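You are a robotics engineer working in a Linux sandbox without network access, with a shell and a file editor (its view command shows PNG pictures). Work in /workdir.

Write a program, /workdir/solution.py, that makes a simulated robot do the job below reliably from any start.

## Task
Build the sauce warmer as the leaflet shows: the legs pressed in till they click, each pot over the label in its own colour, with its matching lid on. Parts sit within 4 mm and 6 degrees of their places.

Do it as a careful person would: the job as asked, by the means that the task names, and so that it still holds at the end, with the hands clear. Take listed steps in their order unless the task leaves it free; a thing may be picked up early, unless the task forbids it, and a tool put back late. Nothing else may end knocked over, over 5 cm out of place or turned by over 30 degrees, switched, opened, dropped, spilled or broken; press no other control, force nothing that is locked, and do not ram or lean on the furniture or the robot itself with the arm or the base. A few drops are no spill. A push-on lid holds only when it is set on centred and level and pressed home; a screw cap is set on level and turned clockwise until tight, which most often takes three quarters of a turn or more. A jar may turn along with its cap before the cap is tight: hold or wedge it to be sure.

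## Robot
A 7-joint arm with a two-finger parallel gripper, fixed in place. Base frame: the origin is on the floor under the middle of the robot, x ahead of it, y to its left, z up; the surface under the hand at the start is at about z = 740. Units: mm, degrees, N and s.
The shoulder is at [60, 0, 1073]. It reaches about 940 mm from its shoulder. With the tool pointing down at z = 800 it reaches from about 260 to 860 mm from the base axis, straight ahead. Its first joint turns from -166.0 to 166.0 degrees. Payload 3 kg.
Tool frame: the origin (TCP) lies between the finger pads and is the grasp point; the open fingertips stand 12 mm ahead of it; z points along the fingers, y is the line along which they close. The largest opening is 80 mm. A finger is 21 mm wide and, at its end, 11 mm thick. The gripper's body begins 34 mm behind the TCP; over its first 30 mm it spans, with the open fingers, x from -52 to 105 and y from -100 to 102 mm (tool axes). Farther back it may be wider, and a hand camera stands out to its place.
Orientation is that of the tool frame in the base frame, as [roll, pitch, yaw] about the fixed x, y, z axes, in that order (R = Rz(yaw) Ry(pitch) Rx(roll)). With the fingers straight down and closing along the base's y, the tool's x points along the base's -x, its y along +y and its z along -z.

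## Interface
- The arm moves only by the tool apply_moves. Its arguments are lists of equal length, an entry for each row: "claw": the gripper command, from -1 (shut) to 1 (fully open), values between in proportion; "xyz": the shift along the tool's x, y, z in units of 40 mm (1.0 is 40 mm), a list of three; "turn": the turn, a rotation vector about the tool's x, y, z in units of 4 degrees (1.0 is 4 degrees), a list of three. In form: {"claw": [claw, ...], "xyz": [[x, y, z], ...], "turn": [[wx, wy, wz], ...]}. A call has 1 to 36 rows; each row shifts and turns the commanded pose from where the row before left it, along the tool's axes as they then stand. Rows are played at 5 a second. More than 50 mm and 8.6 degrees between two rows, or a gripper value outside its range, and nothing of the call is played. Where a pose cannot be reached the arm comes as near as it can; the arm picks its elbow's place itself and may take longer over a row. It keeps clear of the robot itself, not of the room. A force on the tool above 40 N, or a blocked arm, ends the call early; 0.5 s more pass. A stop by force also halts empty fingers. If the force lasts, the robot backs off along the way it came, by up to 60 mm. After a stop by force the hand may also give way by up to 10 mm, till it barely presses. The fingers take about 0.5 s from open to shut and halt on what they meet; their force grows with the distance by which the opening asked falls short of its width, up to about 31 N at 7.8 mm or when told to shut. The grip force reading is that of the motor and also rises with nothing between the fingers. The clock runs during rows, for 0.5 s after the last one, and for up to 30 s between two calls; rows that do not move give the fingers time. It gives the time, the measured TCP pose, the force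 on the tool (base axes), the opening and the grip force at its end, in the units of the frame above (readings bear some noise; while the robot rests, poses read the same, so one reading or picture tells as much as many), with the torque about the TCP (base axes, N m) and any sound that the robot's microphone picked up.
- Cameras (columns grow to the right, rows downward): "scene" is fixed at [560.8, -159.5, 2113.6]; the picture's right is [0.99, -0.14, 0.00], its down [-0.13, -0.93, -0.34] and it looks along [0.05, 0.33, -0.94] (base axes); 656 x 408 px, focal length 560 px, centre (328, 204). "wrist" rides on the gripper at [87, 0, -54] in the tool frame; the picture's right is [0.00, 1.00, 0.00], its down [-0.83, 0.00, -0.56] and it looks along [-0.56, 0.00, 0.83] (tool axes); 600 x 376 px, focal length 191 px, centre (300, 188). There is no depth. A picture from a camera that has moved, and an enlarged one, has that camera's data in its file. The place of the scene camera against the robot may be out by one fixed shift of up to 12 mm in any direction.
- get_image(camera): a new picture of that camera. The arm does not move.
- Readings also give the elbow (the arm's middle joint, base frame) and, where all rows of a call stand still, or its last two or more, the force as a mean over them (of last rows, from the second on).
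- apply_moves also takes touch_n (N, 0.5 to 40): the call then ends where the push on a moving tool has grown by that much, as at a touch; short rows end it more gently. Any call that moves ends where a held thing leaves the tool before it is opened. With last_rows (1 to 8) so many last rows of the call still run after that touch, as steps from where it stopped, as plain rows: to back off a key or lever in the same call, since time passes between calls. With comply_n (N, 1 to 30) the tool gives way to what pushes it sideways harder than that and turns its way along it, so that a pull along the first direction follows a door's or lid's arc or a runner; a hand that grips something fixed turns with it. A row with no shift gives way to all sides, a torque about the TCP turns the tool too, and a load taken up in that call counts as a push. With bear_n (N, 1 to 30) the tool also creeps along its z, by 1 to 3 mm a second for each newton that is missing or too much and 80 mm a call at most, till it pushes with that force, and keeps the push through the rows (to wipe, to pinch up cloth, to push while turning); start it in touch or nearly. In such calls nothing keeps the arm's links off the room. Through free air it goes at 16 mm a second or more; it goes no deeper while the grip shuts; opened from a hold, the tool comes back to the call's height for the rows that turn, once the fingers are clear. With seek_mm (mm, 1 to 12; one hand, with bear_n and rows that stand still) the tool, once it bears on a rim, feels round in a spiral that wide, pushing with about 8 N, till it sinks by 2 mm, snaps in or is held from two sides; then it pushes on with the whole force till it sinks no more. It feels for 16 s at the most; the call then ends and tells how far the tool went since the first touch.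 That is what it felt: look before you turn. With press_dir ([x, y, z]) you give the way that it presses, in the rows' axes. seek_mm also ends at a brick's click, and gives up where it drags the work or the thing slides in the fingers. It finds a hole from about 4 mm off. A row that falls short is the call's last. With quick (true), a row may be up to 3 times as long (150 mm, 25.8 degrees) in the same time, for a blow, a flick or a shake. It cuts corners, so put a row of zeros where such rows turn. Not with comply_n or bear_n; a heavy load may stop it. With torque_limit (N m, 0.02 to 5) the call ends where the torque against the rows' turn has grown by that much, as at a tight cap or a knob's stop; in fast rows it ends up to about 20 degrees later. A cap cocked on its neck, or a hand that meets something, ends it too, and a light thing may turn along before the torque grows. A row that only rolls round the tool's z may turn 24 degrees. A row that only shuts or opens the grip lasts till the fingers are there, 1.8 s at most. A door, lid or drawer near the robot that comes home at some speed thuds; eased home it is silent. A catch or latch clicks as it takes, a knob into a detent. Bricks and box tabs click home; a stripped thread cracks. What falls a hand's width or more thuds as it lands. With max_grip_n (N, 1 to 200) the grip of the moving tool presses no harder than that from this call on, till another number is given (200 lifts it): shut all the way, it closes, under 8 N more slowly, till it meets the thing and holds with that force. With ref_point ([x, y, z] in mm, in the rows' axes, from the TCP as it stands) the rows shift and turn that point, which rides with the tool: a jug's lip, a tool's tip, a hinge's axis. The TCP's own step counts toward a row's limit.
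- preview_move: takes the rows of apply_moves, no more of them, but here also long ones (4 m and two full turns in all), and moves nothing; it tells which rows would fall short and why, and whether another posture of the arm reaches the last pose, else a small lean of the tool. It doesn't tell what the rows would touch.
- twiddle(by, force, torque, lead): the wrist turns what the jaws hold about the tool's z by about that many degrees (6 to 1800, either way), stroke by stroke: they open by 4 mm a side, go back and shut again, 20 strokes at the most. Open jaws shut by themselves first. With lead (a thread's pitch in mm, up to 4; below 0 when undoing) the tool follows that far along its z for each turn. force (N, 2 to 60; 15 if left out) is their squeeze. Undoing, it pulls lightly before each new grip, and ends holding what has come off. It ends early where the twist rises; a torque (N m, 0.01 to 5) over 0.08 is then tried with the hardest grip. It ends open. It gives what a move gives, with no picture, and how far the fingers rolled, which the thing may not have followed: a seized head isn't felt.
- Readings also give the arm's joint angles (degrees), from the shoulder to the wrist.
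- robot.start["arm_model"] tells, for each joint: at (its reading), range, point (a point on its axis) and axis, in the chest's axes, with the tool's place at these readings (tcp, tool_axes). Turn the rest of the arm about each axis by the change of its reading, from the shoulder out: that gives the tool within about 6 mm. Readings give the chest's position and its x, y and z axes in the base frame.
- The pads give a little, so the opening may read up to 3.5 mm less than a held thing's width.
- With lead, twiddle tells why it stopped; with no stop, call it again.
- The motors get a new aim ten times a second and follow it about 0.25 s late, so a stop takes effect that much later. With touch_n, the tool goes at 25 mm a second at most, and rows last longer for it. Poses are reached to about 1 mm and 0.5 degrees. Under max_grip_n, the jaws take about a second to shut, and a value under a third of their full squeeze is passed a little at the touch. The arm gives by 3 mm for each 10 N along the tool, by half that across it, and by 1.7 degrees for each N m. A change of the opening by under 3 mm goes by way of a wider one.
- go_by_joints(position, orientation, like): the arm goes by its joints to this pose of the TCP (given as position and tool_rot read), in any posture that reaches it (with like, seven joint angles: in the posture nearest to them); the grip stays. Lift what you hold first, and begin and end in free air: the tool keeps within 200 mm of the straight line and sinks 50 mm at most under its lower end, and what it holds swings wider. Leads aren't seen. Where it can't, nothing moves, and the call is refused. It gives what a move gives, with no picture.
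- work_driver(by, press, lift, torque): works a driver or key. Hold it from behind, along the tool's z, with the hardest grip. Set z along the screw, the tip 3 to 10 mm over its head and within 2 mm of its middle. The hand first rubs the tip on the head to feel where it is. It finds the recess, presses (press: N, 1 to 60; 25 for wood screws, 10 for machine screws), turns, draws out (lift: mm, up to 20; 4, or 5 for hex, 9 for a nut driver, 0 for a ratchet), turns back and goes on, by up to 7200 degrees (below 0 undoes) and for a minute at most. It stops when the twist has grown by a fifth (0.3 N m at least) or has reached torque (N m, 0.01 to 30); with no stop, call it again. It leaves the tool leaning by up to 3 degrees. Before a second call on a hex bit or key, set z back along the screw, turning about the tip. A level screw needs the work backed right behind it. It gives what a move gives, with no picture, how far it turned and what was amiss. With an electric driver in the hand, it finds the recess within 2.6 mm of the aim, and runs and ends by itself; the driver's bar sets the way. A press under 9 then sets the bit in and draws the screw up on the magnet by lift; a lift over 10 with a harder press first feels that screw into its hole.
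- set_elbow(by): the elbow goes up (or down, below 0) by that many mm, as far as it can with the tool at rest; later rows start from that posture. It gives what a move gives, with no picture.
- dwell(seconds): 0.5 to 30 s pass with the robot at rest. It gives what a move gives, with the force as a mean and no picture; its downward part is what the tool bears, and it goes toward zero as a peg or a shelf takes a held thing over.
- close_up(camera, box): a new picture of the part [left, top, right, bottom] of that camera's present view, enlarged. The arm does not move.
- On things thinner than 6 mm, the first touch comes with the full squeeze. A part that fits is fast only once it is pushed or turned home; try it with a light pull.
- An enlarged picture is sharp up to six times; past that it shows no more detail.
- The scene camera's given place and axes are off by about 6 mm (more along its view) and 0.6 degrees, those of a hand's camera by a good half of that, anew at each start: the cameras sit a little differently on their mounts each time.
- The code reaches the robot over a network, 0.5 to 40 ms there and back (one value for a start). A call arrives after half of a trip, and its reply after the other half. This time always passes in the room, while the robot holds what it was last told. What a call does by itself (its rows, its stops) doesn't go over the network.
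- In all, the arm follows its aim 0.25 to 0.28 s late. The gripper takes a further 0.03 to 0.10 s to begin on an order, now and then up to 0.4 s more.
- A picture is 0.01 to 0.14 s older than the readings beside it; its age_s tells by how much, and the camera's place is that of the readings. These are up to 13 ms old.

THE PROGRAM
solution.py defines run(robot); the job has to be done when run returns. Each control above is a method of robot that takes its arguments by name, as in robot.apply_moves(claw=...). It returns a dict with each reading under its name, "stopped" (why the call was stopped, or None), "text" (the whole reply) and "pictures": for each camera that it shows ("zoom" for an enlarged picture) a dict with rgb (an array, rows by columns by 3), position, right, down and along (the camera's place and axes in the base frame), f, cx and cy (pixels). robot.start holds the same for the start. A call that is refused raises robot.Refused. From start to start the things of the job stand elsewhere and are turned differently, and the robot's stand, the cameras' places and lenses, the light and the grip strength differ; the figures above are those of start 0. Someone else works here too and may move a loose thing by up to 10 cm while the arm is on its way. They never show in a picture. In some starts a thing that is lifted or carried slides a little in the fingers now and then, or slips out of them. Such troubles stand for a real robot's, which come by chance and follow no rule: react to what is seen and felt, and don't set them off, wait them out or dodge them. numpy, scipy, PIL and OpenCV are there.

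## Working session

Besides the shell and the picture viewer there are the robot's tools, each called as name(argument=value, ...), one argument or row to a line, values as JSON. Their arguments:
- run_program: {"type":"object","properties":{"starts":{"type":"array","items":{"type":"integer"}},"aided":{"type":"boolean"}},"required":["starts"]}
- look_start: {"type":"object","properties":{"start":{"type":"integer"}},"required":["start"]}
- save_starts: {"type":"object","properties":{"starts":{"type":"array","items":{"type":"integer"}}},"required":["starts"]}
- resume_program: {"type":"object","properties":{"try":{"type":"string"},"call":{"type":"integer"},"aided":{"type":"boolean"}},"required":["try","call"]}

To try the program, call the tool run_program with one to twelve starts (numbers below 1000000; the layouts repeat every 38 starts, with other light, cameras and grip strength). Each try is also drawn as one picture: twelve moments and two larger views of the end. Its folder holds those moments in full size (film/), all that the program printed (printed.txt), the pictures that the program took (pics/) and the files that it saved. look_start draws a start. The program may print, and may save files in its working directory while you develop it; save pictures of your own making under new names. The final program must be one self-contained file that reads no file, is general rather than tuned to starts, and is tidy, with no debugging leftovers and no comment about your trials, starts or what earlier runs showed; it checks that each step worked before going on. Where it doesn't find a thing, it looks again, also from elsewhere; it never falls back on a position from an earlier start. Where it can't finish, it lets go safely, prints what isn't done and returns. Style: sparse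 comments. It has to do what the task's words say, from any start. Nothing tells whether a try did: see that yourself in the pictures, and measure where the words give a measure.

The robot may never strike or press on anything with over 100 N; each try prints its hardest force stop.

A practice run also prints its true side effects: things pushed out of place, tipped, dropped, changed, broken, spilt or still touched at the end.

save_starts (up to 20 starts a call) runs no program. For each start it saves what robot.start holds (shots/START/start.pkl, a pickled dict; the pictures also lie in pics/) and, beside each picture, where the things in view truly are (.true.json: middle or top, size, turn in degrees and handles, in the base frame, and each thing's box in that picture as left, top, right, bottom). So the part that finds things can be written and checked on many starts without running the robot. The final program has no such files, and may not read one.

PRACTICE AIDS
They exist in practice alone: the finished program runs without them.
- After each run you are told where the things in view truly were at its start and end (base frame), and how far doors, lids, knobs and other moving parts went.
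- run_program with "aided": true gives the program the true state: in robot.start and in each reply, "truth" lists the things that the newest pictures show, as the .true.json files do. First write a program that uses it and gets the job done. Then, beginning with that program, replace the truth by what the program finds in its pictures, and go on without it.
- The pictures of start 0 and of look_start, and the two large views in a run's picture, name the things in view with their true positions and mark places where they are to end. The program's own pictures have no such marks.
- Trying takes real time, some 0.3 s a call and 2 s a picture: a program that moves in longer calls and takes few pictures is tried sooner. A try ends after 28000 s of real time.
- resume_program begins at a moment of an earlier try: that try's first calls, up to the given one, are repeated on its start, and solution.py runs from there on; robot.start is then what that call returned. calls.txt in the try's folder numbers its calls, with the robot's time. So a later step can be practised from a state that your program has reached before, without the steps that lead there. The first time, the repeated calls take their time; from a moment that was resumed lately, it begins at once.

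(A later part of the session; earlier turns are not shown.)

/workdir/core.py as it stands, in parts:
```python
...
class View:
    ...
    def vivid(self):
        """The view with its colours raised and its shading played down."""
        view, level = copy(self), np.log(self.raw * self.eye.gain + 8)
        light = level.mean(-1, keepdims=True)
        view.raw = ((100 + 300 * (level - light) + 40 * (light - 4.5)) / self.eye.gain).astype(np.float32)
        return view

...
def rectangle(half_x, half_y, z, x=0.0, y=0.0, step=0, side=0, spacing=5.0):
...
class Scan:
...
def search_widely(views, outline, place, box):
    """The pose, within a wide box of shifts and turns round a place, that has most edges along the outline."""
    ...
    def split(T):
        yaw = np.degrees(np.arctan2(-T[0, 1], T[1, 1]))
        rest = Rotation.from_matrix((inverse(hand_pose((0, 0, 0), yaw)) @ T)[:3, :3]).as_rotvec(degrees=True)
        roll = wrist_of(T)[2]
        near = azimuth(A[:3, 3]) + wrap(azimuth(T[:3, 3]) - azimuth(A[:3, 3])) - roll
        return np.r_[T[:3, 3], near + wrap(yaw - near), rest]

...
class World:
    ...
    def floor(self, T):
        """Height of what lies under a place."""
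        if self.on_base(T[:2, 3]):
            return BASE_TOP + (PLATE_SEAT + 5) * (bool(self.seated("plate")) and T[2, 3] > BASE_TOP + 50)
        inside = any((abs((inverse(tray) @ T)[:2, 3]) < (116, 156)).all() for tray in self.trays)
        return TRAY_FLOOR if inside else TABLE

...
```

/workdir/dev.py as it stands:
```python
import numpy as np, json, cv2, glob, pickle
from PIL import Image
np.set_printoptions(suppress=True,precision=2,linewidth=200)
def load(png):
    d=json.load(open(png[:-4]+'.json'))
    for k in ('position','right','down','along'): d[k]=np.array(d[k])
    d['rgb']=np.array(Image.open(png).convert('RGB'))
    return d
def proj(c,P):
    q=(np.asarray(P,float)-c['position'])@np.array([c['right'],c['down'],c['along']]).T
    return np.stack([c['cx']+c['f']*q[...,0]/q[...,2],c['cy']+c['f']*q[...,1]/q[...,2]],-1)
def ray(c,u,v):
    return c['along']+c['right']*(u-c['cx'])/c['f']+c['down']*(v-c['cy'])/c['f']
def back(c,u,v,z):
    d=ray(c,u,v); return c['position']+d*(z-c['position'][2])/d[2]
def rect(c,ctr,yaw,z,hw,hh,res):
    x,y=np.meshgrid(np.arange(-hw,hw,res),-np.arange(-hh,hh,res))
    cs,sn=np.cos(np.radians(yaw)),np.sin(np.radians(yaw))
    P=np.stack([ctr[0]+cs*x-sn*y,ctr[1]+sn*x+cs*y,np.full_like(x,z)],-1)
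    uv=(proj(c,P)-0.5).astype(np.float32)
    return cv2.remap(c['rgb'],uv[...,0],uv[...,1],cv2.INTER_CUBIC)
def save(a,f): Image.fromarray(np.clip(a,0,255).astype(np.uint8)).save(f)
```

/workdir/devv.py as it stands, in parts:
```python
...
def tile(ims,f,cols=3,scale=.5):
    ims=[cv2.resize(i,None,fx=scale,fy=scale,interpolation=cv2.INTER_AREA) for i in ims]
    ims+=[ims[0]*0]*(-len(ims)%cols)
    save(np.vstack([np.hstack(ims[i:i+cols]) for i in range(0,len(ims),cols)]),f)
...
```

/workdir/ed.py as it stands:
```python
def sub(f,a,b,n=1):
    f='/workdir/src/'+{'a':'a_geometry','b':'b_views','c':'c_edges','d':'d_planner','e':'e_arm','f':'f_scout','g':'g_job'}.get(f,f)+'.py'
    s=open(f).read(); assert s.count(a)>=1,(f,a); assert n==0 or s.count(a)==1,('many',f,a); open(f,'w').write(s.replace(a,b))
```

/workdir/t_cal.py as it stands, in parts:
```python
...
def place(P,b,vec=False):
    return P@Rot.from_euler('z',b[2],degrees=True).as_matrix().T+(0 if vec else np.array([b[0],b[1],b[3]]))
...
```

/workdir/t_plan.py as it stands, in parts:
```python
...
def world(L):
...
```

```bash
cd /workdir && cat src/a_geometry.py src/e_arm.py src/c_edges.py
```

```text
"""Builds the sauce warmer: tealights, legs, plate, pots, lids. Units: mm, degrees, N."""
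from contextlib import suppress
from copy import copy
from dataclasses import dataclass
from itertools import permutations, product

import cv2
import numpy as np
from scipy.ndimage import gaussian_filter, gaussian_filter1d, map_coordinates
from scipy.optimize import minimize
from scipy.spatial.transform import Rotation

TABLE = 740.0
TRAY_FLOOR, TRAY_RIM = TABLE + 4, TABLE + 14
BASE_TOP = TABLE + 22
SHOULDER = np.array([60.0, 0.0, 1073.0])
COLOURS = ("red", "black", "pink")

# Places on the base, from the middle of its top; the labels lie towards -y.
PITCH, ROW, LABEL_ROW = 82.2, 8.4, -49.8
CORNERS = [(x, y) for x in (-124.2, 124.2) for y in (-34.1, 34.1)]
LEG_SEAT, WELL_SEAT, PLATE_SEAT, POT_SEAT, LID_SEAT = -14.0, -6.0, 78.0, 45.0, 88.0


# ---------------------------------------------------------------- geometry

def pose(x=0.0, y=0.0, z=0.0, yaw=0.0):
    T = np.eye(4)
    c, s = np.cos(np.radians(yaw)), np.sin(np.radians(yaw))
    T[:2, :2] = [[c, -s], [s, c]]
    T[:3, 3] = x, y, z
    return T


def twist(v):
    """Pose from a shift and a rotation vector."""
    T = np.eye(4)
    T[:3, :3] = Rotation.from_rotvec(v[3:], degrees=True).as_matrix()
    T[:3, 3] = v[:3]
    return T


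def pitched(angle):
    return twist([0, 0, 0, 0, angle, 0])


def hand_pose(p, yaw, tilt=0.0):
    """Fingers down, leaning by tilt towards the camera's side, which faces yaw + 180."""
    return pose(*p, yaw) @ pitched(180.0 + tilt)


def inverse(T):
    return np.linalg.inv(T)


def apply(T, points):
    return np.asarray(points, float) @ T[:3, :3].T + T[:3, 3]


def shifted(T, x=0.0, y=0.0, z=0.0):
    return pose(x, y, z) @ T


def yaw_of(T):
    return np.degrees(np.arctan2(T[1, 0], T[0, 0]))


def lean_of(T):
    return np.degrees(np.arccos(np.clip(T[2, 2], -1, 1)))


def heading(T):
    """The way that a thing leans or lies, from its foot to its top."""
    return np.degrees(np.arctan2(T[1, 2], T[0, 2]))


def azimuth(p):
    return np.degrees(np.arctan2(p[1] - SHOULDER[1], p[0] - SHOULDER[0]))


def wrap(angle, low=-180.0):
    return (angle - low) % 360.0 + low


def apart(A, B):
    return np.hypot(*(A[:2, 3] - B[:2, 3]))


def unit(v):
    return v / np.maximum(np.linalg.norm(v, axis=-1, keepdims=True), 1e-9)


def grid(*axes):
    return np.stack(np.meshgrid(*axes, indexing="ij"), -1).reshape(-1, len(axes)).astype(float)


# ---------------------------------------------------------------- the arm

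class Setback(Exception):
    """A step that didn't work and may be tried again after a new look."""


class Arm:
    def __init__(self, robot):
        self.robot, self.eye, self.clicks, self.cornered = robot, Eye(), 0, False
        self.read(robot.start)
        self.aim, self.claw = self.tool.copy(), 1.0
        picture = robot.start["pictures"]["wrist"]
        self.size = np.array(np.shape(picture["rgb"])[1::-1])
        self.lens = View(picture, self.eye, self.tool, self.gap)

    def read(self, reply):
        self.tool = pose(*reply["position"])
        self.tool[:3, :3] = Rotation.from_euler("xyz", reply["tool_rot"], degrees=True).as_matrix()
        self.gap, self.swivel = reply["finger_gap"], abs(reply["joint angles"][2])
        self.clicks += "snap" in str(reply.get("heard"))

    def play(self, poses, **options):
        """Runs through the poses; returns why it ended early, or None."""
        for first in range(0, len(poses), 36):
            chunk = poses[first:first + 36]
            steps = [inverse(A) @ B for A, B in zip([self.aim] + chunk, chunk)]
            try:
                reply = self.robot.apply_moves(
                    claw=[self.claw] * len(steps), xyz=[(s[:3, 3] / 40).tolist() for s in steps],
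                    turn=[(Rotation.from_matrix(s[:3, :3]).as_rotvec(degrees=True) / 4).tolist() for s in steps], **options)
            except self.robot.Refused as refusal:
                return f"refused: {refusal}"
            self.read(reply)
            self.aim = chunk[-1]
            missed = np.linalg.norm(self.aim[:3, 3] - self.tool[:3, 3]) > 15 or turn_between(self.aim, self.tool) > 5
            if reply["stopped"] or missed:
                self.aim, self.cornered = self.tool.copy(), not reply["stopped"]
                return reply["stopped"] or "the pose wasn't reached"
        return None

    def move(self, corners, step=40.0, rest=0, **options):
        poses = [T for A, B in zip([self.aim] + corners, corners) if not np.allclose(A, B) for T in path(A, B, step)]
        stop = self.play(poses + [corners[-1]] * rest, **options)
        if stop:
            raise Setback(f"a move ended early ({stop})")

    def lift_elbow(self):
        """The elbow wanders sideways as the arm works; this brings it back up."""
        if 12 < self.swivel < 85:
            self.read(self.robot.set_elbow(by=200))

    def unwind(self):
        """Rises and takes the plain posture again, if the arm has worked itself into an awkward one."""
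        if self.cornered or self.swivel > 60:
            self.play(path(self.aim, shifted(self.aim, z=max(1050 - self.aim[2, 3], 1)), 20))
            facing = azimuth(self.tool[:3, 3])
            goal = apply(pose(*SHOULDER[:2], 1090, facing), (np.clip(apart(self.tool, pose(*SHOULDER)), 440, 600), 0, 0))
            with suppress(self.robot.Refused):
                self.read(self.robot.go_by_joints(position=goal.tolist(), orientation=[180.0, 0.0, wrap(facing + 180)],
                                                  like=[facing, 0, 0, 120, 0, 60, 0]))
            self.aim, self.cornered = self.tool.copy(), False

    def rise(self, height, step=20.0, rest=0):
        self.move([shifted(self.aim, z=height)], step, rest)

    def open_to(self, gap, force=200):
        self.claw = float(np.clip(gap / 40 - 1, -1, 1))
        self.play([self.aim] * (3 if force > 30 else 7), max_grip_n=force)

    def settle(self, goal, within=0.6, step=10.0):
        """Goes to a pose and takes out what the arm misses it by."""
        for gain in (0.7, 0.5, 0.4):
            self.move([goal], step, 1)
            self.aim = between(self.aim, self.tool, gain)
            if apart(goal, self.tool) < within and abs(goal[2, 3] - self.tool[2, 3]) < 1.2 and turn_between(goal, self.tool) < 0.7:
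                break

    def lower(self, depth, touch, step):
        """Goes straight down; returns whether it touched something on the way."""
        return self.play(path(self.aim, shifted(self.aim, z=-depth), step), touch_n=touch) is not None

    def look(self, points=None, margin=0.0, past_fingers=False):
        """A wrist picture, enlarged on these points if there are any."""
        if points is None:
            picture = self.robot.get_image(camera="wrist")["pictures"]["wrist"]
        else:
            corners = (np.reshape(points, (-1, 1, 3)) + grid(*[(-margin, margin)] * 3)).reshape(-1, 3)
            uv = np.clip(self.lens.project(apply(self.lens.tool @ inverse(self.tool), corners)), 0, self.size)
            half = np.clip((np.ptp(uv, axis=0) / self.size).max(), 1 / 6, 0.98) * self.size / 2
            middle = np.clip((uv.min(0) + uv.max(0)) / 2, half, self.size - half)
            box = [int(v) for v in np.r_[middle - half, middle + half]]
            picture = self.robot.close_up(camera="wrist", box=box)["pictures"]["zoom"]
        return View(picture, self.eye, self.tool, 80 if past_fingers else self.gap)


# ---------------------------------------------------------------- edge fitting
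# An outline has a row for each edge point: place, tangent, outward direction, the sign of the step in
# brightness going outward (0: any), the side it shows on (1: near, -1: far, 0: all), and its rounding.
FLANK = 2

def rows(places, tangents, normals, step, side, rounding=0.0):
    n = len(places)
    columns = [np.broadcast_to(c, (n, 3)) for c in (places, tangents, normals)]
    return np.hstack(columns + [np.tile((step, side, rounding), (n, 1))])


def circle(r, z, x=0.0, y=0.0, step=0, side=0, rounding=0.0, n=40):
    a = np.linspace(0, 2 * np.pi, n, endpoint=False)
    out = np.column_stack([np.cos(a), np.sin(a), 0 * a])
    return rows((x, y, z) + r * out, np.cross((0, 0, 1), out), out, step, side, rounding)


def flanks(r, low, high, n=14, taper=0.0):
    """The two silhouette lines of an upright cylinder or cone; facing() puts them where an eye sees them."""
    places = np.linspace((r, 0, low), (r - taper * (high - low), 0, high), n)
    return np.vstack([rows(places, (-taper, 0, 1), (0, s, 0), 0, FLANK) for s in (-1, 1)])


def rim(r, z, face, n=32):
    """The edge of a cylinder's top (face 1) or bottom (face -1), for a view from any side."""
    near = circle(r, z, side=1, n=n)
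    return np.vstack([near, rows(near[:, :3], near[:, 3:6], (0, 0, face), 0, 1)])


def facing(outline, eye):
    """The part of an outline that shows from there."""
    outline = outline.copy()
    flank = outline[:, 10] == FLANK
    r, side = outline[flank, 0], outline[flank, 7]
    angle = np.arctan2(eye[1], eye[0]) + side * np.arccos(np.minimum(r / np.hypot(*eye[:2]), 1))
    outline[flank, 6:8] = np.column_stack([np.cos(angle), np.sin(angle)])
    outline[flank, :2] = outline[flank, 6:8] * r[:, None]
    outline[flank, 3:5] = outline[flank, 6:8] * outline[flank, 3:4]
    return outline[flank | (((eye - outline[:, :3]) * outline[:, 6:9]).sum(1) * outline[:, 10] >= 0)]


def rectangle(half_x, half_y, z, x=0.0, y=0.0, step=0, side=0, spacing=5.0):
    parts = []
    for out, depth, half in (((1, 0, 0), half_x, half_y), ((0, 1, 0), half_y, half_x)):
        along = np.linspace(-0.85, 0.85, max(5, int(2 * half / spacing)))[:, None] * half
        for normal in (np.array(out), -np.array(out)):
            tangent = np.cross((0, 0, 1), normal)
            parts.append(rows((x, y, z) + normal * depth + along * tangent, tangent, normal, step, side))
    return np.vstack(parts)


def base_outline(holes=range(4), wells=range(3)):
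    parts = [rectangle(145, 63.5, 0, step=1, side=-1, spacing=9)]
    parts += [rectangle(39.5, 10.25, 0, k * PITCH, LABEL_ROW, step=-1) for k in (-1, 0, 1)]
    parts += [circle(6.25, 0, CORNERS[k][0], CORNERS[k][1] + ROW, step=1, n=32) for k in holes]
    parts += [circle(20, 0, (k - 1) * PITCH, ROW, step=1) for k in wells]
    return np.vstack(parts)


def plate_outline(holes=range(3), pins=True):
    parts = [rectangle(135, 45, 5, spacing=6)] + [circle(26, 5, (k - 1) * PITCH, n=48) for k in holes]
    return np.vstack(parts + [circle(4.25, 5, x, y, n=12) for x, y in CORNERS if pins])


RACK_PLACES = (-90.0, -30.0, 30.0, 90.0)
RACK_OUTLINE = np.vstack([rectangle(110, 13, 0, side=-1)] + [circle(7, 0, x, step=1, n=24) for x in RACK_PLACES])
LEG_TOP = np.vstack([circle(5.9, 91.3, step=-1, side=1), flanks(3.6, 94, 98.5, 2), flanks(3.3, 100.2, 103, 4, 0.5),
                     circle(1.3, 104, side=-1, n=12)])
OUTLINES = {
    "tealight": np.vstack([circle(18.8, 16.2, side=-1, n=60), circle(18.8, 15.5, side=1, n=60)]),
    "pot": np.vstack([circle(22, 50, n=60), circle(28.4, 48.9, side=-1, rounding=0.5), circle(29, 39, side=1),
                      circle(24.9, 4.6, side=1)]),
    "lid": np.vstack([circle(26.9, 10.4, side=-1, n=60), circle(26.8, 7.1, side=1, n=60), circle(6.3, 30.5, n=20),
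                      circle(7.9, 28.8, side=-1, n=20)]),
    "leg": np.vstack([LEG_TOP, flanks(6, 22, 84, 10)]),
    "plate": plate_outline(),
}
ALL_ROUND = {
    "tealight": np.vstack([rim(18.75, 15.9, 1), rim(18.5, 0.2, -1), flanks(18.5, 2, 14, 6)]),
    "pot": np.vstack([rim(28.6, 49, 1), rim(22, 50, 1)[32:], circle(29, 39, side=1), rim(24.6, 0.5, -1), flanks(25, 5, 34, 10),
                      flanks(29, 40, 47, 4)]),
    "lid": np.vstack([rim(26.9, 10.2, 1), rim(26.8, 7.1, -1), rim(7.5, 29.5, 1, 12), rim(21, 0.3, -1)[32:]]),
    "leg": np.vstack([flanks(6, 3, 89, 24), flanks(3.6, 93, 98.5, 9), flanks(3.3, 100.2, 103, 5, 0.5), rim(5.6, 0, -1, 16),
                      rim(5.8, 91.6, 1, 16)]),
}


class Scan:
    """Edge strength across each visible point of an outline in one view, over +-width mm."""

    def __init__(self, view, outline, T, width, mount=None):
        self.view = view
        camera = view.camera(mount)
        outline = facing(outline, apply(inverse(T), camera[:3, 3]))
        at = lambda d: view.project(apply(T, outline[:, :3] + d), mount)
        uv = at(0)
        normal = unit(at(0.1 * outline[:, 3:6]) - uv) @ [[0, 1], [-1, 0]]
        normal *= np.sign(((at(0.1 * outline[:, 6:9]) - uv) * normal).sum(1))[:, None]
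        mm = np.maximum(apply(inverse(camera) @ T, outline[:, :3])[:, 2], 1.0) / view.f
        typical = np.median(mm)
        self.step = max(typical / 2, width / 40)
        blur = max(0.9 * typical, 0.25, width / 12)
        reach, margin = int(max(width, 1.5 * typical) / self.step) + 1, int(2 * blur / self.step) + 1
        offsets = np.arange(-reach - margin, reach + margin + 1) * self.step
        path = uv[:, None] + normal[:, None] * ((offsets + outline[:, 11:]) / mm[:, None])[..., None]
        seen = view.sees(path)
        keep = seen[:, reach + margin]
        colour = view.sample(view.raw, path) * view.eye.gain
        slope = gaussian_filter1d(colour, blur / self.step, axis=1, order=1) * (2.5 * blur / self.step)
        strength = np.where(outline[:, 9:10] == 0, np.sqrt((slope ** 2).mean(-1)), slope.mean(-1) * outline[:, 9:10])
        strength /= np.sqrt(colour.mean((1, 2)) + 20)[:, None]
        clear = cv2.erode(seen.astype(np.uint8), np.ones((1, 2 * margin + 1), np.uint8))
        self.strength = np.maximum(strength * clear, 0)[keep, margin:-margin]
        self.offsets = offsets[margin:-margin]
        self.points, self.uv, self.across = outline[keep, :3], uv[keep], (normal * mm[:, None])[keep]
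        self.pixel = typical

    def moved(self, T, mount):
        return ((self.view.project(apply(T, self.points), mount) - self.uv) * self.across).sum(1)

    def edges(self):
        """Offset and weight of the likeliest edge at each point."""
        s = self.strength
        peaks = (s[:, 1:-1] >= s[:, :-2]) & (s[:, 1:-1] > s[:, 2:])
        nearness = 1 - 0.6 * (self.offsets[1:-1] / self.offsets[-1]) ** 2
        k = (s[:, 1:-1] * peaks * nearness).argmax(1)
        i = np.arange(len(s))
        a, b, c = s[i, k], s[i, k + 1], s[i, k + 2]
        offset = self.offsets[k + 1] + self.step * np.clip(0.5 * (a - c) / (a - 2 * b + c - 1e-9), -1, 1)
        return offset, peaks[i, k] * ramp(b, 0.25, 1.2)

    def votes(self, shifts):
        k = np.clip(np.rint((shifts - self.offsets[0]) / self.step).astype(int), -1, len(self.offsets))
        return np.pad(np.tanh(self.strength / 1.5), ((0, 0), (0, 1)))[np.arange(len(k))[:, None], k].sum(0)


def fit(views, outline, start, spread, search=0.0, widths=(3.0, 2.0, 1.2, 1.0), calibrate=False):
    """Moves an outline onto the views' edges; returns its pose and the share of it that was found.

    spread is the doubt in each of the six freedoms of start (0: fixed). With search, shifts up to
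    that size, and turns in proportion, are tried first. With calibrate, the camera's seat on the hand is fitted as well.
    """
    if not views:
        return start, 0.0
    eye = views[0].eye
    spread = np.r_[spread, (3, 3, 3, 0.5, 0.5, 0.5) if calibrate else np.zeros(6)]
    free = np.flatnonzero(spread)
    x = np.r_[np.zeros(6), eye.mount]

    def linearise(width):
        scans = [Scan(v, outline, start @ twist(x[:6]), width, x[6:]) for v in views]
        scans = [s for s in scans if len(s.points) > 3]
        if not scans:
            return scans, None
        nudged = [x + 0.02 * np.eye(12)[k] for k in free]
        return scans, [np.column_stack([s.moved(start @ twist(n[:6]), n[6:]) / 0.02 for n in nudged]) for s in scans]

    if search:
        box = spread * search / spread[:3].max()
        scans, slopes = linearise(1.2 * search + 0.7 * np.radians(box[3:6].max()) * abs(outline[:, :3]).max())
        dice, best = np.random.default_rng(0), np.zeros((1, len(free)))
        for scale in (1.0, 0.3, 0.2, 0.1, 0.05) if scans else ():
            trials = np.repeat(best, 200 * len(free) ** 2 // len(best), 0)
            trials = np.clip(trials + scale * box[free] * dice.uniform(-1, 1, trials.shape), -box[free], box[free])
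            best = trials[np.argsort(-sum(s.votes(J @ trials.T) for s, J in zip(scans, slopes)))[:40]]
        x[free] += best[0]
    found = 0.0
    for width in widths:
        scans, slopes = linearise(width)
        if not scans:
            return start, 0.0
        offset, weight = (np.concatenate(c) for c in zip(*(s.edges() for s in scans)))
        pixel = np.concatenate([np.full(len(s.points), s.pixel) for s in scans])
        J, change, prior = np.vstack(slopes), np.zeros(len(free)), 1 / spread[free] ** 2
        noise = np.hypot(0.15, 0.3 * pixel)
        for _ in range(6):
            w = 0.3 * weight / noise ** 2 / (1 + ((offset - J @ change) / np.maximum(noise, width / 4)) ** 2)
            change = np.linalg.solve(J.T * w @ J + np.diag(prior), J.T @ (w * offset) - prior * x[free])
        x[free] += change
        found = float(np.mean(weight * (abs(offset - J @ change) < 2.5 * noise)))
    if calibrate:
        eye.mount = x[6:]
    return start @ twist(x[:6]), found


def fit_about(pivot, views, outline, start, *args):
    """Like fit, with the turns taken about a point of the outline's frame."""
    T, found = fit(views, outline - np.pad(pivot, (0, 9)), start @ pose(*pivot), *args)
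    return T @ inverse(pose(*pivot)), found


def search_widely(views, outline, place, box):
    """The pose, within a wide box of shifts and turns round a place, that has most edges along the outline."""
    dice, best = np.random.default_rng(0), np.zeros((1, 6))
    segments = outline[::4, :3], outline[::4, :3] + outline[::4, 3:6]
    for scale, blur in ((1, 7), (0.3, 7), (0.15, 6), (0.1, 4), (0.05, 3), (0.03, 2)):
        trials = np.repeat(best, 16000 // len(best), 0) + scale * dice.uniform(-1, 1, (16000, 6)) * box
        turns, votes = Rotation.from_euler("xyz", trials[:, 3:], degrees=True).as_matrix(), 0
        ends = [points @ turns.transpose(0, 2, 1) + trials[:, None, :3] + place for points in segments]
        for view in views:
            uv, ahead = (view.project(points) for points in ends)
            (x, y), (c, s) = np.moveaxis(unit(ahead - uv), -1, 0), np.moveaxis(view.sample(view.grain(blur, place), uv), -1, 0)
            votes = votes + (c * (x * x - y * y) + 2 * s * x * y).sum(1)
        order = np.argsort(-votes)
        best = trials[order[:200]]
    T = pose(*place + best[0, :3])
    T[:3, :3] = turns[order[0]]
    return T


LEVEL = np.array([5, 5, 0, 0, 0, 3.0])
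STANDING = np.array([5, 5, 0, 0, 0, 0.0])
LEANING = np.array([0.8, 0.8, 0, 4, 4, 0])
```

```bash
cd /workdir && python3 - <<'E'
from ed import sub
sub('f','''        views = [v.vivid() for v in views]
        rests = [(0''','''        floor, level, places = world.floor(place), place[2, 3], [place]
        if part.kind == "leg":
            places.append(search_widely(views, rectangle(48, 6, 0, spacing=1.2), place[:3, 3] + (0, 0, 9), (35, 35, 3, 0, 6, 90)))
        views = [v.vivid() for v in views]
        rests = [(0''')
sub('f','''        floor, level, places = world.floor(place), place[2, 3], [place]
        if part.kind == "leg":
            places.append(search_widely(views, rectangle(48, 6, 0, spacing=1.2), place[:3, 3] + (0, 0, 9), (35, 35, 3, 0, 6, 90)))
        fits = [''','''        fits = [''')
E
python3 build.py; cat t_lg2.py; cat x_slip.py; cat build.py; time python3 t_lg2.py 043
```

```text
from devv import *
import sys,time
np.set_printoptions(suppress=True,precision=1,linewidth=200)
for d in sorted(glob.glob(f'runs/{sys.argv[1]}*')):
    C=pickle.load(open(d+'/calls.pkl','rb')); seen=[]; cnt=0
    F0=pickle.load(open(d+'/fits.pkl','rb')); F=[f for f in F0 if f['who']=='fit_about' and len(f['views'])>=2]
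    s=Scout.__new__(Scout); s.world=w=World(); w.base=F0[0]['out'][0]
    for n in sorted({f['n'] for f in F}):
        G=[f for f in F if f['n']==n]; p=G[0]['start'][:3,3]
        tr=[t for m,_,_,r in C if n-3<=m<=n for t in r.get('truth') or [] if t['name']=='warmer leg' and t['tilt']>30]
        if not tr: continue
        t=min(tr,key=lambda t:np.hypot(*(p[:2]-t['centre'][:2])))
        if any(np.hypot(*(p-q)[:2])<3 for q in seen) or len(seen)>4: continue
        seen.append(p); f=next(fits(d,only=lambda f:f['who']=='fit_about' and f['n']==n and len(f['views'])>=2)); V=f['V']; t0=time.time()
        r=s.fit_fallen(w.every('leg')[0],G[0]['start'],V)
        old=max(G,key=lambda g:g['out'][1])['out']
        print(d[-3:],n,'off %.0f'%np.hypot(*(p[:2]-t['centre'][:2])),'old %.2f'%old[1],'| %.2f %s %.0f'%(r[1],apply(r[0],(0,0,52))-t['centre'],lean_of(r[0])-t['tilt']),round(time.time()-t0),flush=True)


# lets go of parts at a random moment of a carry, to practise the recovery
_bring=Job.bring
def _bring2(j,target,height):
    p=j.load; a=j.arm
    if not hasattr(j,'rng'): j.rng=np.random.default_rng(int(abs(j.world.base[0,3])*1000)); j.dropped=[]
    if p.kind not in DROPS or p in j.dropped or j.subject is not p or j.rng.uniform()>DROPS[p.kind]: return _bring(j,target,height)
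    j.dropped.append(p)
    def travel(goal,rest=2):
        solids=np.vstack([j.world.solids(p)]+[post(q.T,75,q.solids()[-1][6]) for q in j.world.loose(*SMALL) if q is not p])
        a.lift_elbow(); R=route(a.aim,goal,a.gap,solids,p.beads(j.held),j.world.table)
        P=[T for A,B in zip([a.aim]+R,R) if not np.allclose(A,B) for T in path(A,B,35)]
        n=int(j.rng.integers(0,len(P))); P=(P+[P[-1]]*3)[:n+3]
        S=[inverse(A)@B for A,B in zip([a.aim]+P,P)]; op=(j.grip.width+8)/40-1
        rep=a.robot.apply_moves(claw=[-1]*n+[op]*3,xyz=[(s[:3,3]/40).tolist() for s in S],turn=[(Rotation.from_matrix(s[:3,:3]).as_rotvec(degrees=True)/4).tolist() for s in S])
        a.read(rep); a.aim=a.tool.copy() if rep['stopped'] else P[-1]; a.claw=op
        log('DROP',p.name,n,'of',len(R),P[n][:3,3]); raise Setback('dropped on purpose')
    j.travel=travel
    try: return _bring(j,target,height)
    finally: del j.travel
Job.bring=_bring2
def _build(self):
    fails=0; last=None
    for _ in range(40):
        try:
            self.survey()
            while self.remaining(): self.do_step(*self.remaining()[0])
            return True
        except Setback as setback:
            log("SETBACK", setback); step=self.remaining()[0] if self.remaining() else None
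            fails=fails+1 if step==last else 1; last=step
            self.free_hand()
            part, self.subject = self.subject, None
            if part is not None and part.seat is None: part.T, part.misses = None, part.misses + 1
            if fails>=5:
                if step is None: return False
                log('GIVEUP',step); print('gave up',step)
                if step[0] in('leg','plate'): return False
                for s in [step]+[('lid',step[1])]*(step[0]=='pot'):
                    STEPS.remove(s); L=[q for q in self.world.lost(s[0]) if q.colour==self.colour_for(*s)]
                    if L: self.world.parts.remove(L[0])
    return False
Job.build=_build
DROPS={'leg':.5}
del STEPS[7:]
import glob,sys,ast,re
src=''.join(open(f).read() for f in sorted(glob.glob('/workdir/src/[a-z]_*.py')))
open('/workdir/core.py','w').write(src)
def strip(src):
    drop=set()
    for n in ast.walk(ast.parse(src)):
        if isinstance(n,ast.Expr) and isinstance(n.value,ast.Call) and getattr(n.value.func,'id','')=='log': drop|=set(range(n.lineno,n.end_lineno+1))
        if isinstance(n,ast.FunctionDef) and n.name=='log': drop|=set(range(n.lineno,n.end_lineno+3))
    out=''.join(l for i,l in enumerate(src.splitlines(True),1) if i not in drop)
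    T=ast.parse(out)
    loads=[n.id for n in ast.walk(T) if isinstance(n,ast.Name) and isinstance(n.ctx,ast.Load)]+[n.attr for n in ast.walk(T) if isinstance(n,ast.Attribute) and isinstance(n.ctx,ast.Load)]
    for n in ast.walk(T):
        if isinstance(n,(ast.FunctionDef,ast.ClassDef)) and n.name not in loads and n.name not in('run','__init__'): print('unused def',n.name)
        if isinstance(n,(ast.Import,ast.ImportFrom)):
            for a in n.names:
                if (a.asname or a.name) not in loads: print('unused import',a.name)
        if isinstance(n,ast.FunctionDef):
            L={m.id for m in ast.walk(n) if isinstance(m,ast.Name) and isinstance(m.ctx,ast.Load)}
            for v in {m.id for m in ast.walk(n) if isinstance(m,ast.Name) and isinstance(m.ctx,ast.Store)}|{a.arg for a in n.args.args}:
                if v not in L and v not in('_','self'): print('unused local',n.name,v)
        if isinstance(n,ast.Attribute) and isinstance(n.ctx,ast.Store) and n.attr not in loads: print('unused attr',n.attr)
    for n in T.body:
        if isinstance(n,ast.Assign):
            for m in ast.walk(n):
                if isinstance(m,ast.Name) and isinstance(m.ctx,ast.Store) and m.id not in loads: print('unused global',m.id)
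    for i,l in enumerate(out.splitlines(),1):
        if len(l)>132: print('long',i,len(l))
    return out
if len(sys.argv)>1:
    if sys.argv[1]=='final': open('/workdir/solution.py','w').write(strip(src))
    else: open('/workdir/solution.py','w').write(src+''.join(open(f).read() for f in sys.argv[1:]))
175 127 off 4 old 0.86 | 0.86 [0.2 0.3 0.1] -1 5
175 281 off 6 old 0.59 | 0.56 [ 0.5 -1.1  2.4] 5 5
175 289 off 5 old 0.81 | 0.81 [-0.4  0.5 -0.7] -1 5
176 161 off 10 old 0.26 | 0.31 [-71.4  40.8  -3.5] 5 5
176 168 off 14 old 0.27 | 0.35 [-33.5  35.   47.3] -71 5
176 175 off 514 old 0.13 | 0.20 [ -42.4 -448.4   66.4] -72 5
176 313 off 48 old 0.20 | 0.46 [ 8.5 -9.   2. ] 22 5
176 339 off 10 old 0.29 | 0.33 [-43.6  46.5  -3.7] 19 5
177 165 off 240 old 0.24 | 0.24 [228.6  47.8 762.7] -3 5
177 212 off 306 old 0.31 | 0.54 [342.4  49.8 766.3] 4 5
178 123 off 3 old 0.71 | 0.71 [ 0.8 -0.   1.6] 3 5
179 126 off 13 old 0.23 | 0.71 [0.8 0.6 0.1] -1 5
179 135 off 41 old 0.33 | 0.68 [1.  0.5 0.1] -1 5
179 206 off 324 old 0.77 | 0.42 [ 191.3 -209.5  -31.2] 10 5
179 329 off 10 old 0.30 | 0.74 [0.8 0.5 0.2] -1 5
180 140 off 3 old 0.89 | 0.89 [ 0.8 -0.3 -0.1] -0 5
180 382 off 8 old 0.51 | 0.37 [  0.7   3.5 -14.4] -10 5
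180 403 off 14 old 0.87 | 0.87 [ 0.5 -0.2 -0.4] -0 5
180 535 off 2 old 0.74 | 0.74 [ 0.5  0.4 -0.6] -1 5
180 543 off 151 old 0.20 | 0.39 [ 36.9 -85.9  50.3] -2 5
181 121 off 2 old 0.76 | 0.75 [0.3 0.7 0.8] 0 5
182 115 off 4 old 0.76 | 0.76 [ 0.1  0.9 -1.3] -0 5
182 155 off 1 old 0.90 | 0.90 [ 1.  -0.4 -1.1] 0 5
real	2m3.603s
user	3m16.060s
sys	0m3.834s
```

```bash
cd /workdir && cat src/b_views.py | sed -n 1,260p
```

```text
# ---------------------------------------------------------------- pictures

WOOD = np.array([170.0, 128.0, 90.0])
HUE_STEPS = ((0, 0), (-0.25, 0.39), (-0.44, 0.14), (-0.19, 0.27))   # log red and blue over green: wood, slate, tray, paper


def ramp(x, low, high):
    return np.clip((x - low) / (high - low), 0, 1)


def colour_classes(rgb):
    """Soft colour classes of white-balanced pixels."""
    r, g, b = np.moveaxis(np.log(rgb + 8.0), -1, 0)
    u, v, light = r - g, b - g, rgb.mean(-1)
    neutral = ramp(abs(u), 0.24, 0.15) * ramp(abs(v), 0.28, 0.18)
    green = ramp(u, -0.02, -0.09) * ramp(u, -0.6, -0.45) * ramp(v, 0.03, -0.05) * ramp(v, -0.5, -0.38)
    warm = ramp(u, 0.38, 0.55)
    return {
        "wood": ramp(abs(u - 0.29), 0.2, 0.12) * ramp(v, -0.14, -0.22) * ramp(light, 35, 60),
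        "green": green,
        "red": ramp(u, 0.55, 0.8) * ramp(v, 0.08, -0.02),
        "pink": warm * ramp(v, 0.02, 0.12),
        "black": ramp(light, 85, 45) * ramp(abs(u - 0.05), 0.3, 0.2) * ramp(v, -0.16, -0.06) * (1 - green),
        "slate": ramp(light, 140, 100) * ramp(abs(u), 0.2, 0.1) * ramp(v, -0.1, -0.02),
        "pale": ramp(light, 90, 140) * neutral * (1 - green),
    }


class Eye:
    """What is learnt about the wrist camera: its true seat on the hand and its colour gains."""

    def __init__(self):
        self.mount = np.zeros(6)
        self.gain = np.ones(3)

    def balance(self, views, middle):
        """Sets the gains by the wood: the hue that has the other large surfaces at their known steps from it."""
        points = middle + grid(*[np.arange(-400, 400, 6)] * 2, (0,))[None]
        rgb = np.concatenate([v.sample(v.raw, v.project(points))[v.sees(v.project(points))] for v in views]) + 1.0
        hues = np.log(rgb[:, ::2] / rgb[:, 1:2])
        counts = gaussian_filter(np.histogram2d(*hues.T, bins=151, range=[(-1.51, 1.51)] * 2)[0], 2)
        casts = grid(np.arange(-0.2, 0.8, 0.02), np.arange(-0.9, 0.2, 0.02))
        votes = sum(np.log(map_coordinates(counts, (casts + step + 1.5).T / 0.02, order=1) + 0.1) for step in HUE_STEPS)
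        wood = np.linalg.norm(hues - casts[votes.argmax()], axis=1) < 0.1
        if wood.any():
            self.gain = WOOD / np.median(rgb[wood], 0)


class View:
    def __init__(self, picture, eye, tool, gap):
        self.eye, self.tool = eye, tool
        self.raw = np.asarray(picture["rgb"], np.float32)[..., :3]
        self.f, self.centre = picture["f"], np.array([picture["cx"], picture["cy"]])
        self.given = np.eye(4)
        self.given[:3] = np.column_stack([picture[k] for k in ("right", "down", "along", "position")])
        self.free = np.ones(self.raw.shape[:2], bool)
        self.hide_hand(gap)
        self.known = None

    def camera(self, mount=None):
        return self.given @ twist(self.eye.mount if mount is None else mount)

    def project(self, points, mount=None):
        q = apply(inverse(self.camera(mount)), points)
        return self.centre + self.f * q[..., :2] / np.maximum(q[..., 2:], 1.0)

    def hide(self, points):
        """Leaves out what lies behind the hull of these points."""
        uv = np.clip(self.project(points), -2e4, 2e4).astype(np.int32)
        self.free = cv2.fillConvexPoly(self.free.astype(np.uint8), cv2.convexHull(uv), 0) > 0

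    def hide_hand(self, gap):
        m = 1.5 if self.eye.mount.any() else 4.0
        self.hide(apply(self.tool, grid((-32, 32 + m), (-104, 104), (-60, -34 + m))))
        for side in (-1, 1):
            def section(inner, outer, z):
                return grid((-10.5 - m, 10.5 + m), side * (gap / 2 + np.array([inner - m, outer + m])), (z,))
            self.hide(apply(self.tool, np.vstack([section(0, 11, 12 + m), section(0, 11, -8)])))
            self.hide(apply(self.tool, np.vstack([section(0, 11, -8), section(8, 27, -34)])))

    def without(self, hulls):
        view = copy(self)
        for points in hulls:
            view.hide(points)
        return view

    def vivid(self):
        """The view with its colours raised and its shading played down."""
        view, level = copy(self), np.log(self.raw * self.eye.gain + 8)
        light = level.mean(-1, keepdims=True)
        view.raw = ((100 + 300 * (level - light) + 40 * (light - 4.5)) / self.eye.gain).astype(np.float32)
        return view

    def sample(self, image, uv):
        uv = (uv - 0.5).astype(np.float32)
        return cv2.remap(image, uv[..., 0], uv[..., 1], cv2.INTER_LINEAR)

    def sees(self, uv):
        return self.sample(self.free.astype(np.float32), uv) > 0.99

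    def classes(self):
        if self.known is None:
            self.known = colour_classes(cv2.GaussianBlur(self.raw, (0, 0), 0.7) * self.eye.gain.astype(np.float32))
        return self.known

    def grain(self, blur, place):
        """The edges' direction at each pixel, as a vector at twice their angle, blurred by so many mm at that place."""
        scale = self.f / np.linalg.norm(place - self.camera()[:3, 3])
        level = cv2.GaussianBlur(np.sqrt(self.raw * self.eye.gain + 20).astype(np.float32), (0, 0), max(0.8, scale / 2))
        edge = ((np.gradient(level, axis=0) - 1j * np.gradient(level, axis=1)) ** 2).mean(-1) * self.free
        edge /= abs(edge) + 0.05 / scale
        return cv2.GaussianBlur(np.dstack([edge.real, edge.imag]).astype(np.float32), (0, 0), blur * scale)

    def compare(self, earlier):
        """Adds the class "new": what an earlier picture from the same place didn't show, table and trays apart."""
        marks = grid((-100, 100), (-100, 100), (TABLE,)) + self.tool[:3, 3] * (1, 1, 0)
        warp = cv2.getPerspectiveTransform(*(v.project(marks).astype(np.float32) for v in (earlier, self)))
        now, then = (cv2.GaussianBlur(rgb, (0, 0), 0.7) for rgb in
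                     (self.raw, cv2.warpPerspective(earlier.raw, warp, self.free.shape[::-1], borderMode=cv2.BORDER_REPLICATE)))
        then *= np.median((now[self.free] + 1) / (then[self.free] + 1), 0)
        change = np.maximum(now - cv2.dilate(then, None), cv2.erode(then, None) - now).max(-1) / (0.1 * then.mean(-1) + 5)
        known = self.classes()
        known["new"] = (ramp(change, 0.4, 1.4) * (1 - known["green"]) * (1 - 0.7 * known["wood"])).astype(np.float32)

    def share(self, colour, points):
        """How much of these points has that colour; None if they aren't in view."""
        uv = self.project(points)[None]
        seen = self.sees(uv)
        return float(self.sample(self.classes()[colour], uv)[seen].mean()) if seen.mean() > 0.4 else None

    def shows_wick(self, tealight):
        middle, around = (self.sample(self.raw, self.project(apply(tealight, points))[None]).mean(-1).min()
                          for points in (grid(*[np.arange(-4, 4, 0.3)] * 2, (16.5,)), circle(9, 16)[:, :3]))
        return middle < 0.8 * around


def patch(half_x, half_y, x=0.0, y=0.0):
    return grid(np.linspace(-half_x, half_x, int(half_x) + 1) + x, np.linspace(-half_y, half_y, int(half_y) + 1) + y)


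def frame(half_x, half_y, width):
    p = patch(half_x + width, half_y + width)
    return p[(abs(p[:, 0]) >= half_x) | (abs(p[:, 1]) >= half_y)]


def annulus(inner, outer, x=0.0):
    p = patch(outer, outer)
    r = np.hypot(*p.T)
    return p[(r >= inner) & (r <= outer)] + (x, 0)


class Chart:
    """The views' colour classes, merged on level planes."""

    def __init__(self, views, centre, radius, cell):
        self.views, self.cell = views, cell
        self.origin = np.asarray(centre[:2], float) - radius
        steps = np.arange(0, 2 * radius + 1, cell)
        self.xy = np.stack(np.meshgrid(steps, steps), -1) + self.origin
        self.warps, self.layers = {}, {}

    def layer(self, colour, z):
        if z not in self.warps:
            points = np.dstack([self.xy, np.full(self.xy.shape[:2], z)])
            self.warps[z] = []
            for view in self.views:
                uv, ray = view.project(points), points - view.camera()[:3, 3]
                weight = view.sees(uv) * ray[..., 2] ** 2 / (ray ** 2).sum(-1)
                self.warps[z].append((uv, (weight ** 1.5).astype(np.float32)))
        if (colour, z) not in self.layers:
            total = sum(w * v.sample(sum(v.classes()[c] for c in colour.split("+")), uv)
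                        for v, (uv, w) in zip(self.views, self.warps[z]))
            self.layers[colour, z] = total / (sum(w for _, w in self.warps[z]) + 0.01)
        return self.layers[colour, z]

    def response(self, template, yaw):
        total = 0
        for colour, z, points, weight in template:
            cells = np.rint(points @ pose(yaw=yaw)[:2, :2].T / self.cell).astype(int)
            n = abs(cells).max()
            kernel = np.zeros((2 * n + 1, 2 * n + 1), np.float32)
            np.add.at(kernel, (cells[:, 1] + n, cells[:, 0] + n), weight / len(cells))
            total = total + cv2.filter2D(self.layer(colour, z), -1, kernel, borderType=cv2.BORDER_CONSTANT)
        return total

    def score(self, template, x, y, yaw):
        total = 0.0
        for colour, z, points, weight in template:
            cells = (points @ pose(yaw=yaw)[:2, :2].T + (x, y) - self.origin) / self.cell
            total += weight * map_coordinates(self.layer(colour, z), cells.T[::-1], order=1).mean()
        return total

    def find(self, template, yaws=(0.0,), allowed=True):
        """Best place of a template, a list of (colour, height, points, weight), and its score."""
        best = (-np.inf,)
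        for yaw in yaws:
            response = np.where(allowed, self.response(template, yaw), -9.0)
            at = np.unravel_index(response.argmax(), response.shape)
            best = max(best, (response[at], *self.xy[at], yaw))
        if best[0] < 0:
            return pose(*best[1:3], 0, best[3]), 0.0
        start = np.array(best[1:])
        result = minimize(lambda v: -self.score(template, *v), start, method="Nelder-Mead", options={
            "initial_simplex": np.vstack([start, start + np.diag([self.cell, self.cell, 2.0])]),
            "xatol": 0.2, "fatol": 1e-3, "maxfev": 120})
        return pose(*result.x[:2], 0, result.x[2] if len(yaws) > 1 else yaws[0]), -result.fun

    def beyond(self, poses, distance):
        mask = np.ones(self.xy.shape[:2], bool)
        for T in poses:
            mask &= np.hypot(*np.moveaxis(self.xy - T[:2, 3], -1, 0)) > distance
        return mask


SHEET = np.array([(x, y) for x, y in patch(132, 42) if np.hypot((x + PITCH / 2) % PITCH - PITCH / 2, y) > 29])
BASE_TEMPLATE = [("slate", BASE_TOP, patch(140, 46, y=13), 0.6), ("slate", BASE_TOP, frame(156, 75, 10), -0.5),
                 ("red+pink", BASE_TOP, patch(118, 7, y=LABEL_ROW), 1.0)]
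RAISED_PLATE_TEMPLATE = [("pale", BASE_TOP + PLATE_SEAT + 5, points + (0, ROW), weight)
                         for points, weight in ((SHEET, 0.7), (frame(139, 49, 8), -0.7))]
TRAY_TEMPLATE = [("green", TRAY_RIM - 2, frame(106, 146, 12), 1.0), ("green", TRAY_RIM - 2, frame(122, 162, 12), -1.0)]
RACK_TEMPLATE = [("wood", TABLE + 26, patch(104, 10), 0.6), ("green", TABLE + 26, patch(104, 10), -0.4),
                 ("green", TABLE + 26, frame(112, 16, 8), 0.4)]
LEAFLET_TEMPLATE = [("pale", TABLE, patch(204, 7, y=10), 1.0), ("pale", TABLE, patch(230, 7, y=-10), -0.6),
                    ("pale", TABLE, np.vstack([patch(9, 6, x, 6) for x in (-226, 226)]), -0.6),
                    ("wood+green", TABLE, patch(230, 20, y=-24), 0.5)]


def plate_template(z):
    holes = np.vstack([annulus(0, 20, k * PITCH) for k in (-1, 0, 1)])
    return [("pale", z, SHEET, 0.5), ("green+wood", z, SHEET, -0.5),
            ("green+wood", z, holes, 0.25), ("green+wood", z, frame(139, 49, 8), 0.25)]


def part_template(kind, colour, floor):
    if kind == "plate":
        return plate_template(floor + 5)
    if kind == "tealight":
        return [("pale", floor + 16, annulus(0, 16), 1.0), ("pale", floor + 16, annulus(22, 28), -1.0)]
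    if kind == "lid":
        z = floor + 10
        own = [(colour, z, annulus(0, 24), 0.7), (colour, z, annulus(32, 38), -0.7)]
    else:
        z = floor + 48
        own = [(colour, z, annulus(23, 28), 1.0), (colour, z, annulus(33, 39), -0.7), (colour, z, annulus(0, 18), -0.3)]
    return own + [("green+wood", z, annulus(0, 25), -0.3), ("green+wood", z, annulus(33, 39), 0.3)]


def fallen_template(kind, colour, floor):
    if kind == "leg":
        sides = np.vstack([patch(46, 3, y=y) for y in (-16, 16)])
        return [("new", floor + 7, patch(46, 3), 1.0), ("new", floor + 7, sides, -0.7)]
    if kind == "plate":
        return plate_template(floor + 12) + [("new", floor + 12, SHEET, 0.5), ("new", floor + 12, frame(145, 55, 10), -0.2)]
    z, r = {"tealight": (floor + 14, 13), "pot": (floor + 30, 22), "lid": (floor + 12, 18)}[kind]
    return [(c, z, points, weight) for c in ("new", colour or "pale")
            for points, weight in ((annulus(0, r), 0.5), (annulus(r + 16, r + 22), -0.3))]
```

```bash
cd /workdir && cat devv.py | head -60; cat t_show.py
```

```text
from dev import load,save,np,glob,json
import core
from core import *
CAM=np.eye(4); CAM[:3]=np.column_stack([[0,1,0],[-.8290,0,-.5592],[-.5592,0,.8290],[87,0,-54]])
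def view(f,eye,gap=80):
    d=load(f); G=np.eye(4); G[:3]=np.column_stack([d[k] for k in ("right","down","along","position")])
    return View(d,eye,G@inverse(CAM),gap)
def draw(v,outline,T,w=1.0):
    im=np.clip(v.raw,0,255).astype(np.uint8).copy(); S=2
    im=cv2.resize(im,None,fx=S,fy=S,interpolation=cv2.INTER_CUBIC)
    s=Scan(v,outline,T,w)
    if len(s.points):
        o,wt=s.edges()
        fo=facing(outline,apply(inverse(T),v.camera()[:3,3])); rd=np.array([fo[np.flatnonzero((fo[:,:3]==p).all(1))][:,11].max() for p in s.points])
        for uv,oo,ww in zip(s.uv+s.across*(rd/(s.across**2).sum(1))[:,None],o,wt):
            cv2.circle(im,tuple(((uv*S-.5)*8).astype(int)),10,(0,255,0) if ww>.5 and abs(oo)<.5 else (255,255,0) if ww>0.05 and abs(oo)<.5 else (255,0,0),-1,cv2.LINE_AA,3)
    return im
def tile(ims,f,cols=3,scale=.5):
    ims=[cv2.resize(i,None,fx=scale,fy=scale,interpolation=cv2.INTER_AREA) for i in ims]
    ims+=[ims[0]*0]*(-len(ims)%cols)
    save(np.vstack([np.hstack(ims[i:i+cols]) for i in range(0,len(ims),cols)]),f)
import pickle
def fits(pattern,who=None,kind=None,ns=None,only=None):
    for d in sorted(glob.glob(pattern)):
        try: F=pickle.load(open(d+'/fits.pkl','rb'))
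        except FileNotFoundError: continue
        files=[f for f in sorted(glob.glob(d+'/pics/*.png'),key=lambda f:int(f.split('/')[-1].split('_')[0])) if not f.split('/')[-1].startswith('000_') and 'scene' not in f]
        for f in F:
            if only and not only(f) or who and f["who"]!=who or kind and f['kind']!=kind or ns and f['n'] not in ns: continue
            eye=Eye(); eye.mount,eye.gain=f['mount'],f['gain']
            f['V']=[View(load(files[i]),eye,t,g) for i,t,g in f['views']]; f['run']=d; f['files']=[files[i] for i,t,g in f['views']]
            yield f
from devv import *
import sys
ims=[]
for spec in sys.argv[1:]:
    d,ns=spec.split(':'); ns=[int(n) for n in ns.split(',')]
    for f in fits('runs/'+d,ns=ns):
        if f['n'] in ns and len(f['V'])==1:
            print(d,f['n'],f['who'],f['name'],round(f['out'][1],2)); ims.append(draw(f['V'][0],f['outline'],f['out'][0]))
tile(ims,'tmp/h.png',3 if len(ims)>4 else 2,.42 if len(ims)>4 else .6)
```

```bash
cd /workdir && cat > t_h5.py <<'E'
from devv import *
import sys
ims=[]
for spec in sys.argv[1:]:
    d,ns=spec.split(':')
    for n in map(int,ns.split(',')):
        f=next(fits('runs/'+d,only=lambda f:f['who']=='fit_about' and f['n']==n and len(f['views'])>=2))
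        ims+=[np.clip(v.raw,0,255).astype(np.uint8) for v in f['V']]+[f['V'][0].raw.astype(np.uint8)*0]*(3-len(f['V']))
tile(ims,'tmp/h.png',3,.7)
E
python3 t_h5.py 043_start176:161,313 043_start180:382
```

```text
(no output)
```

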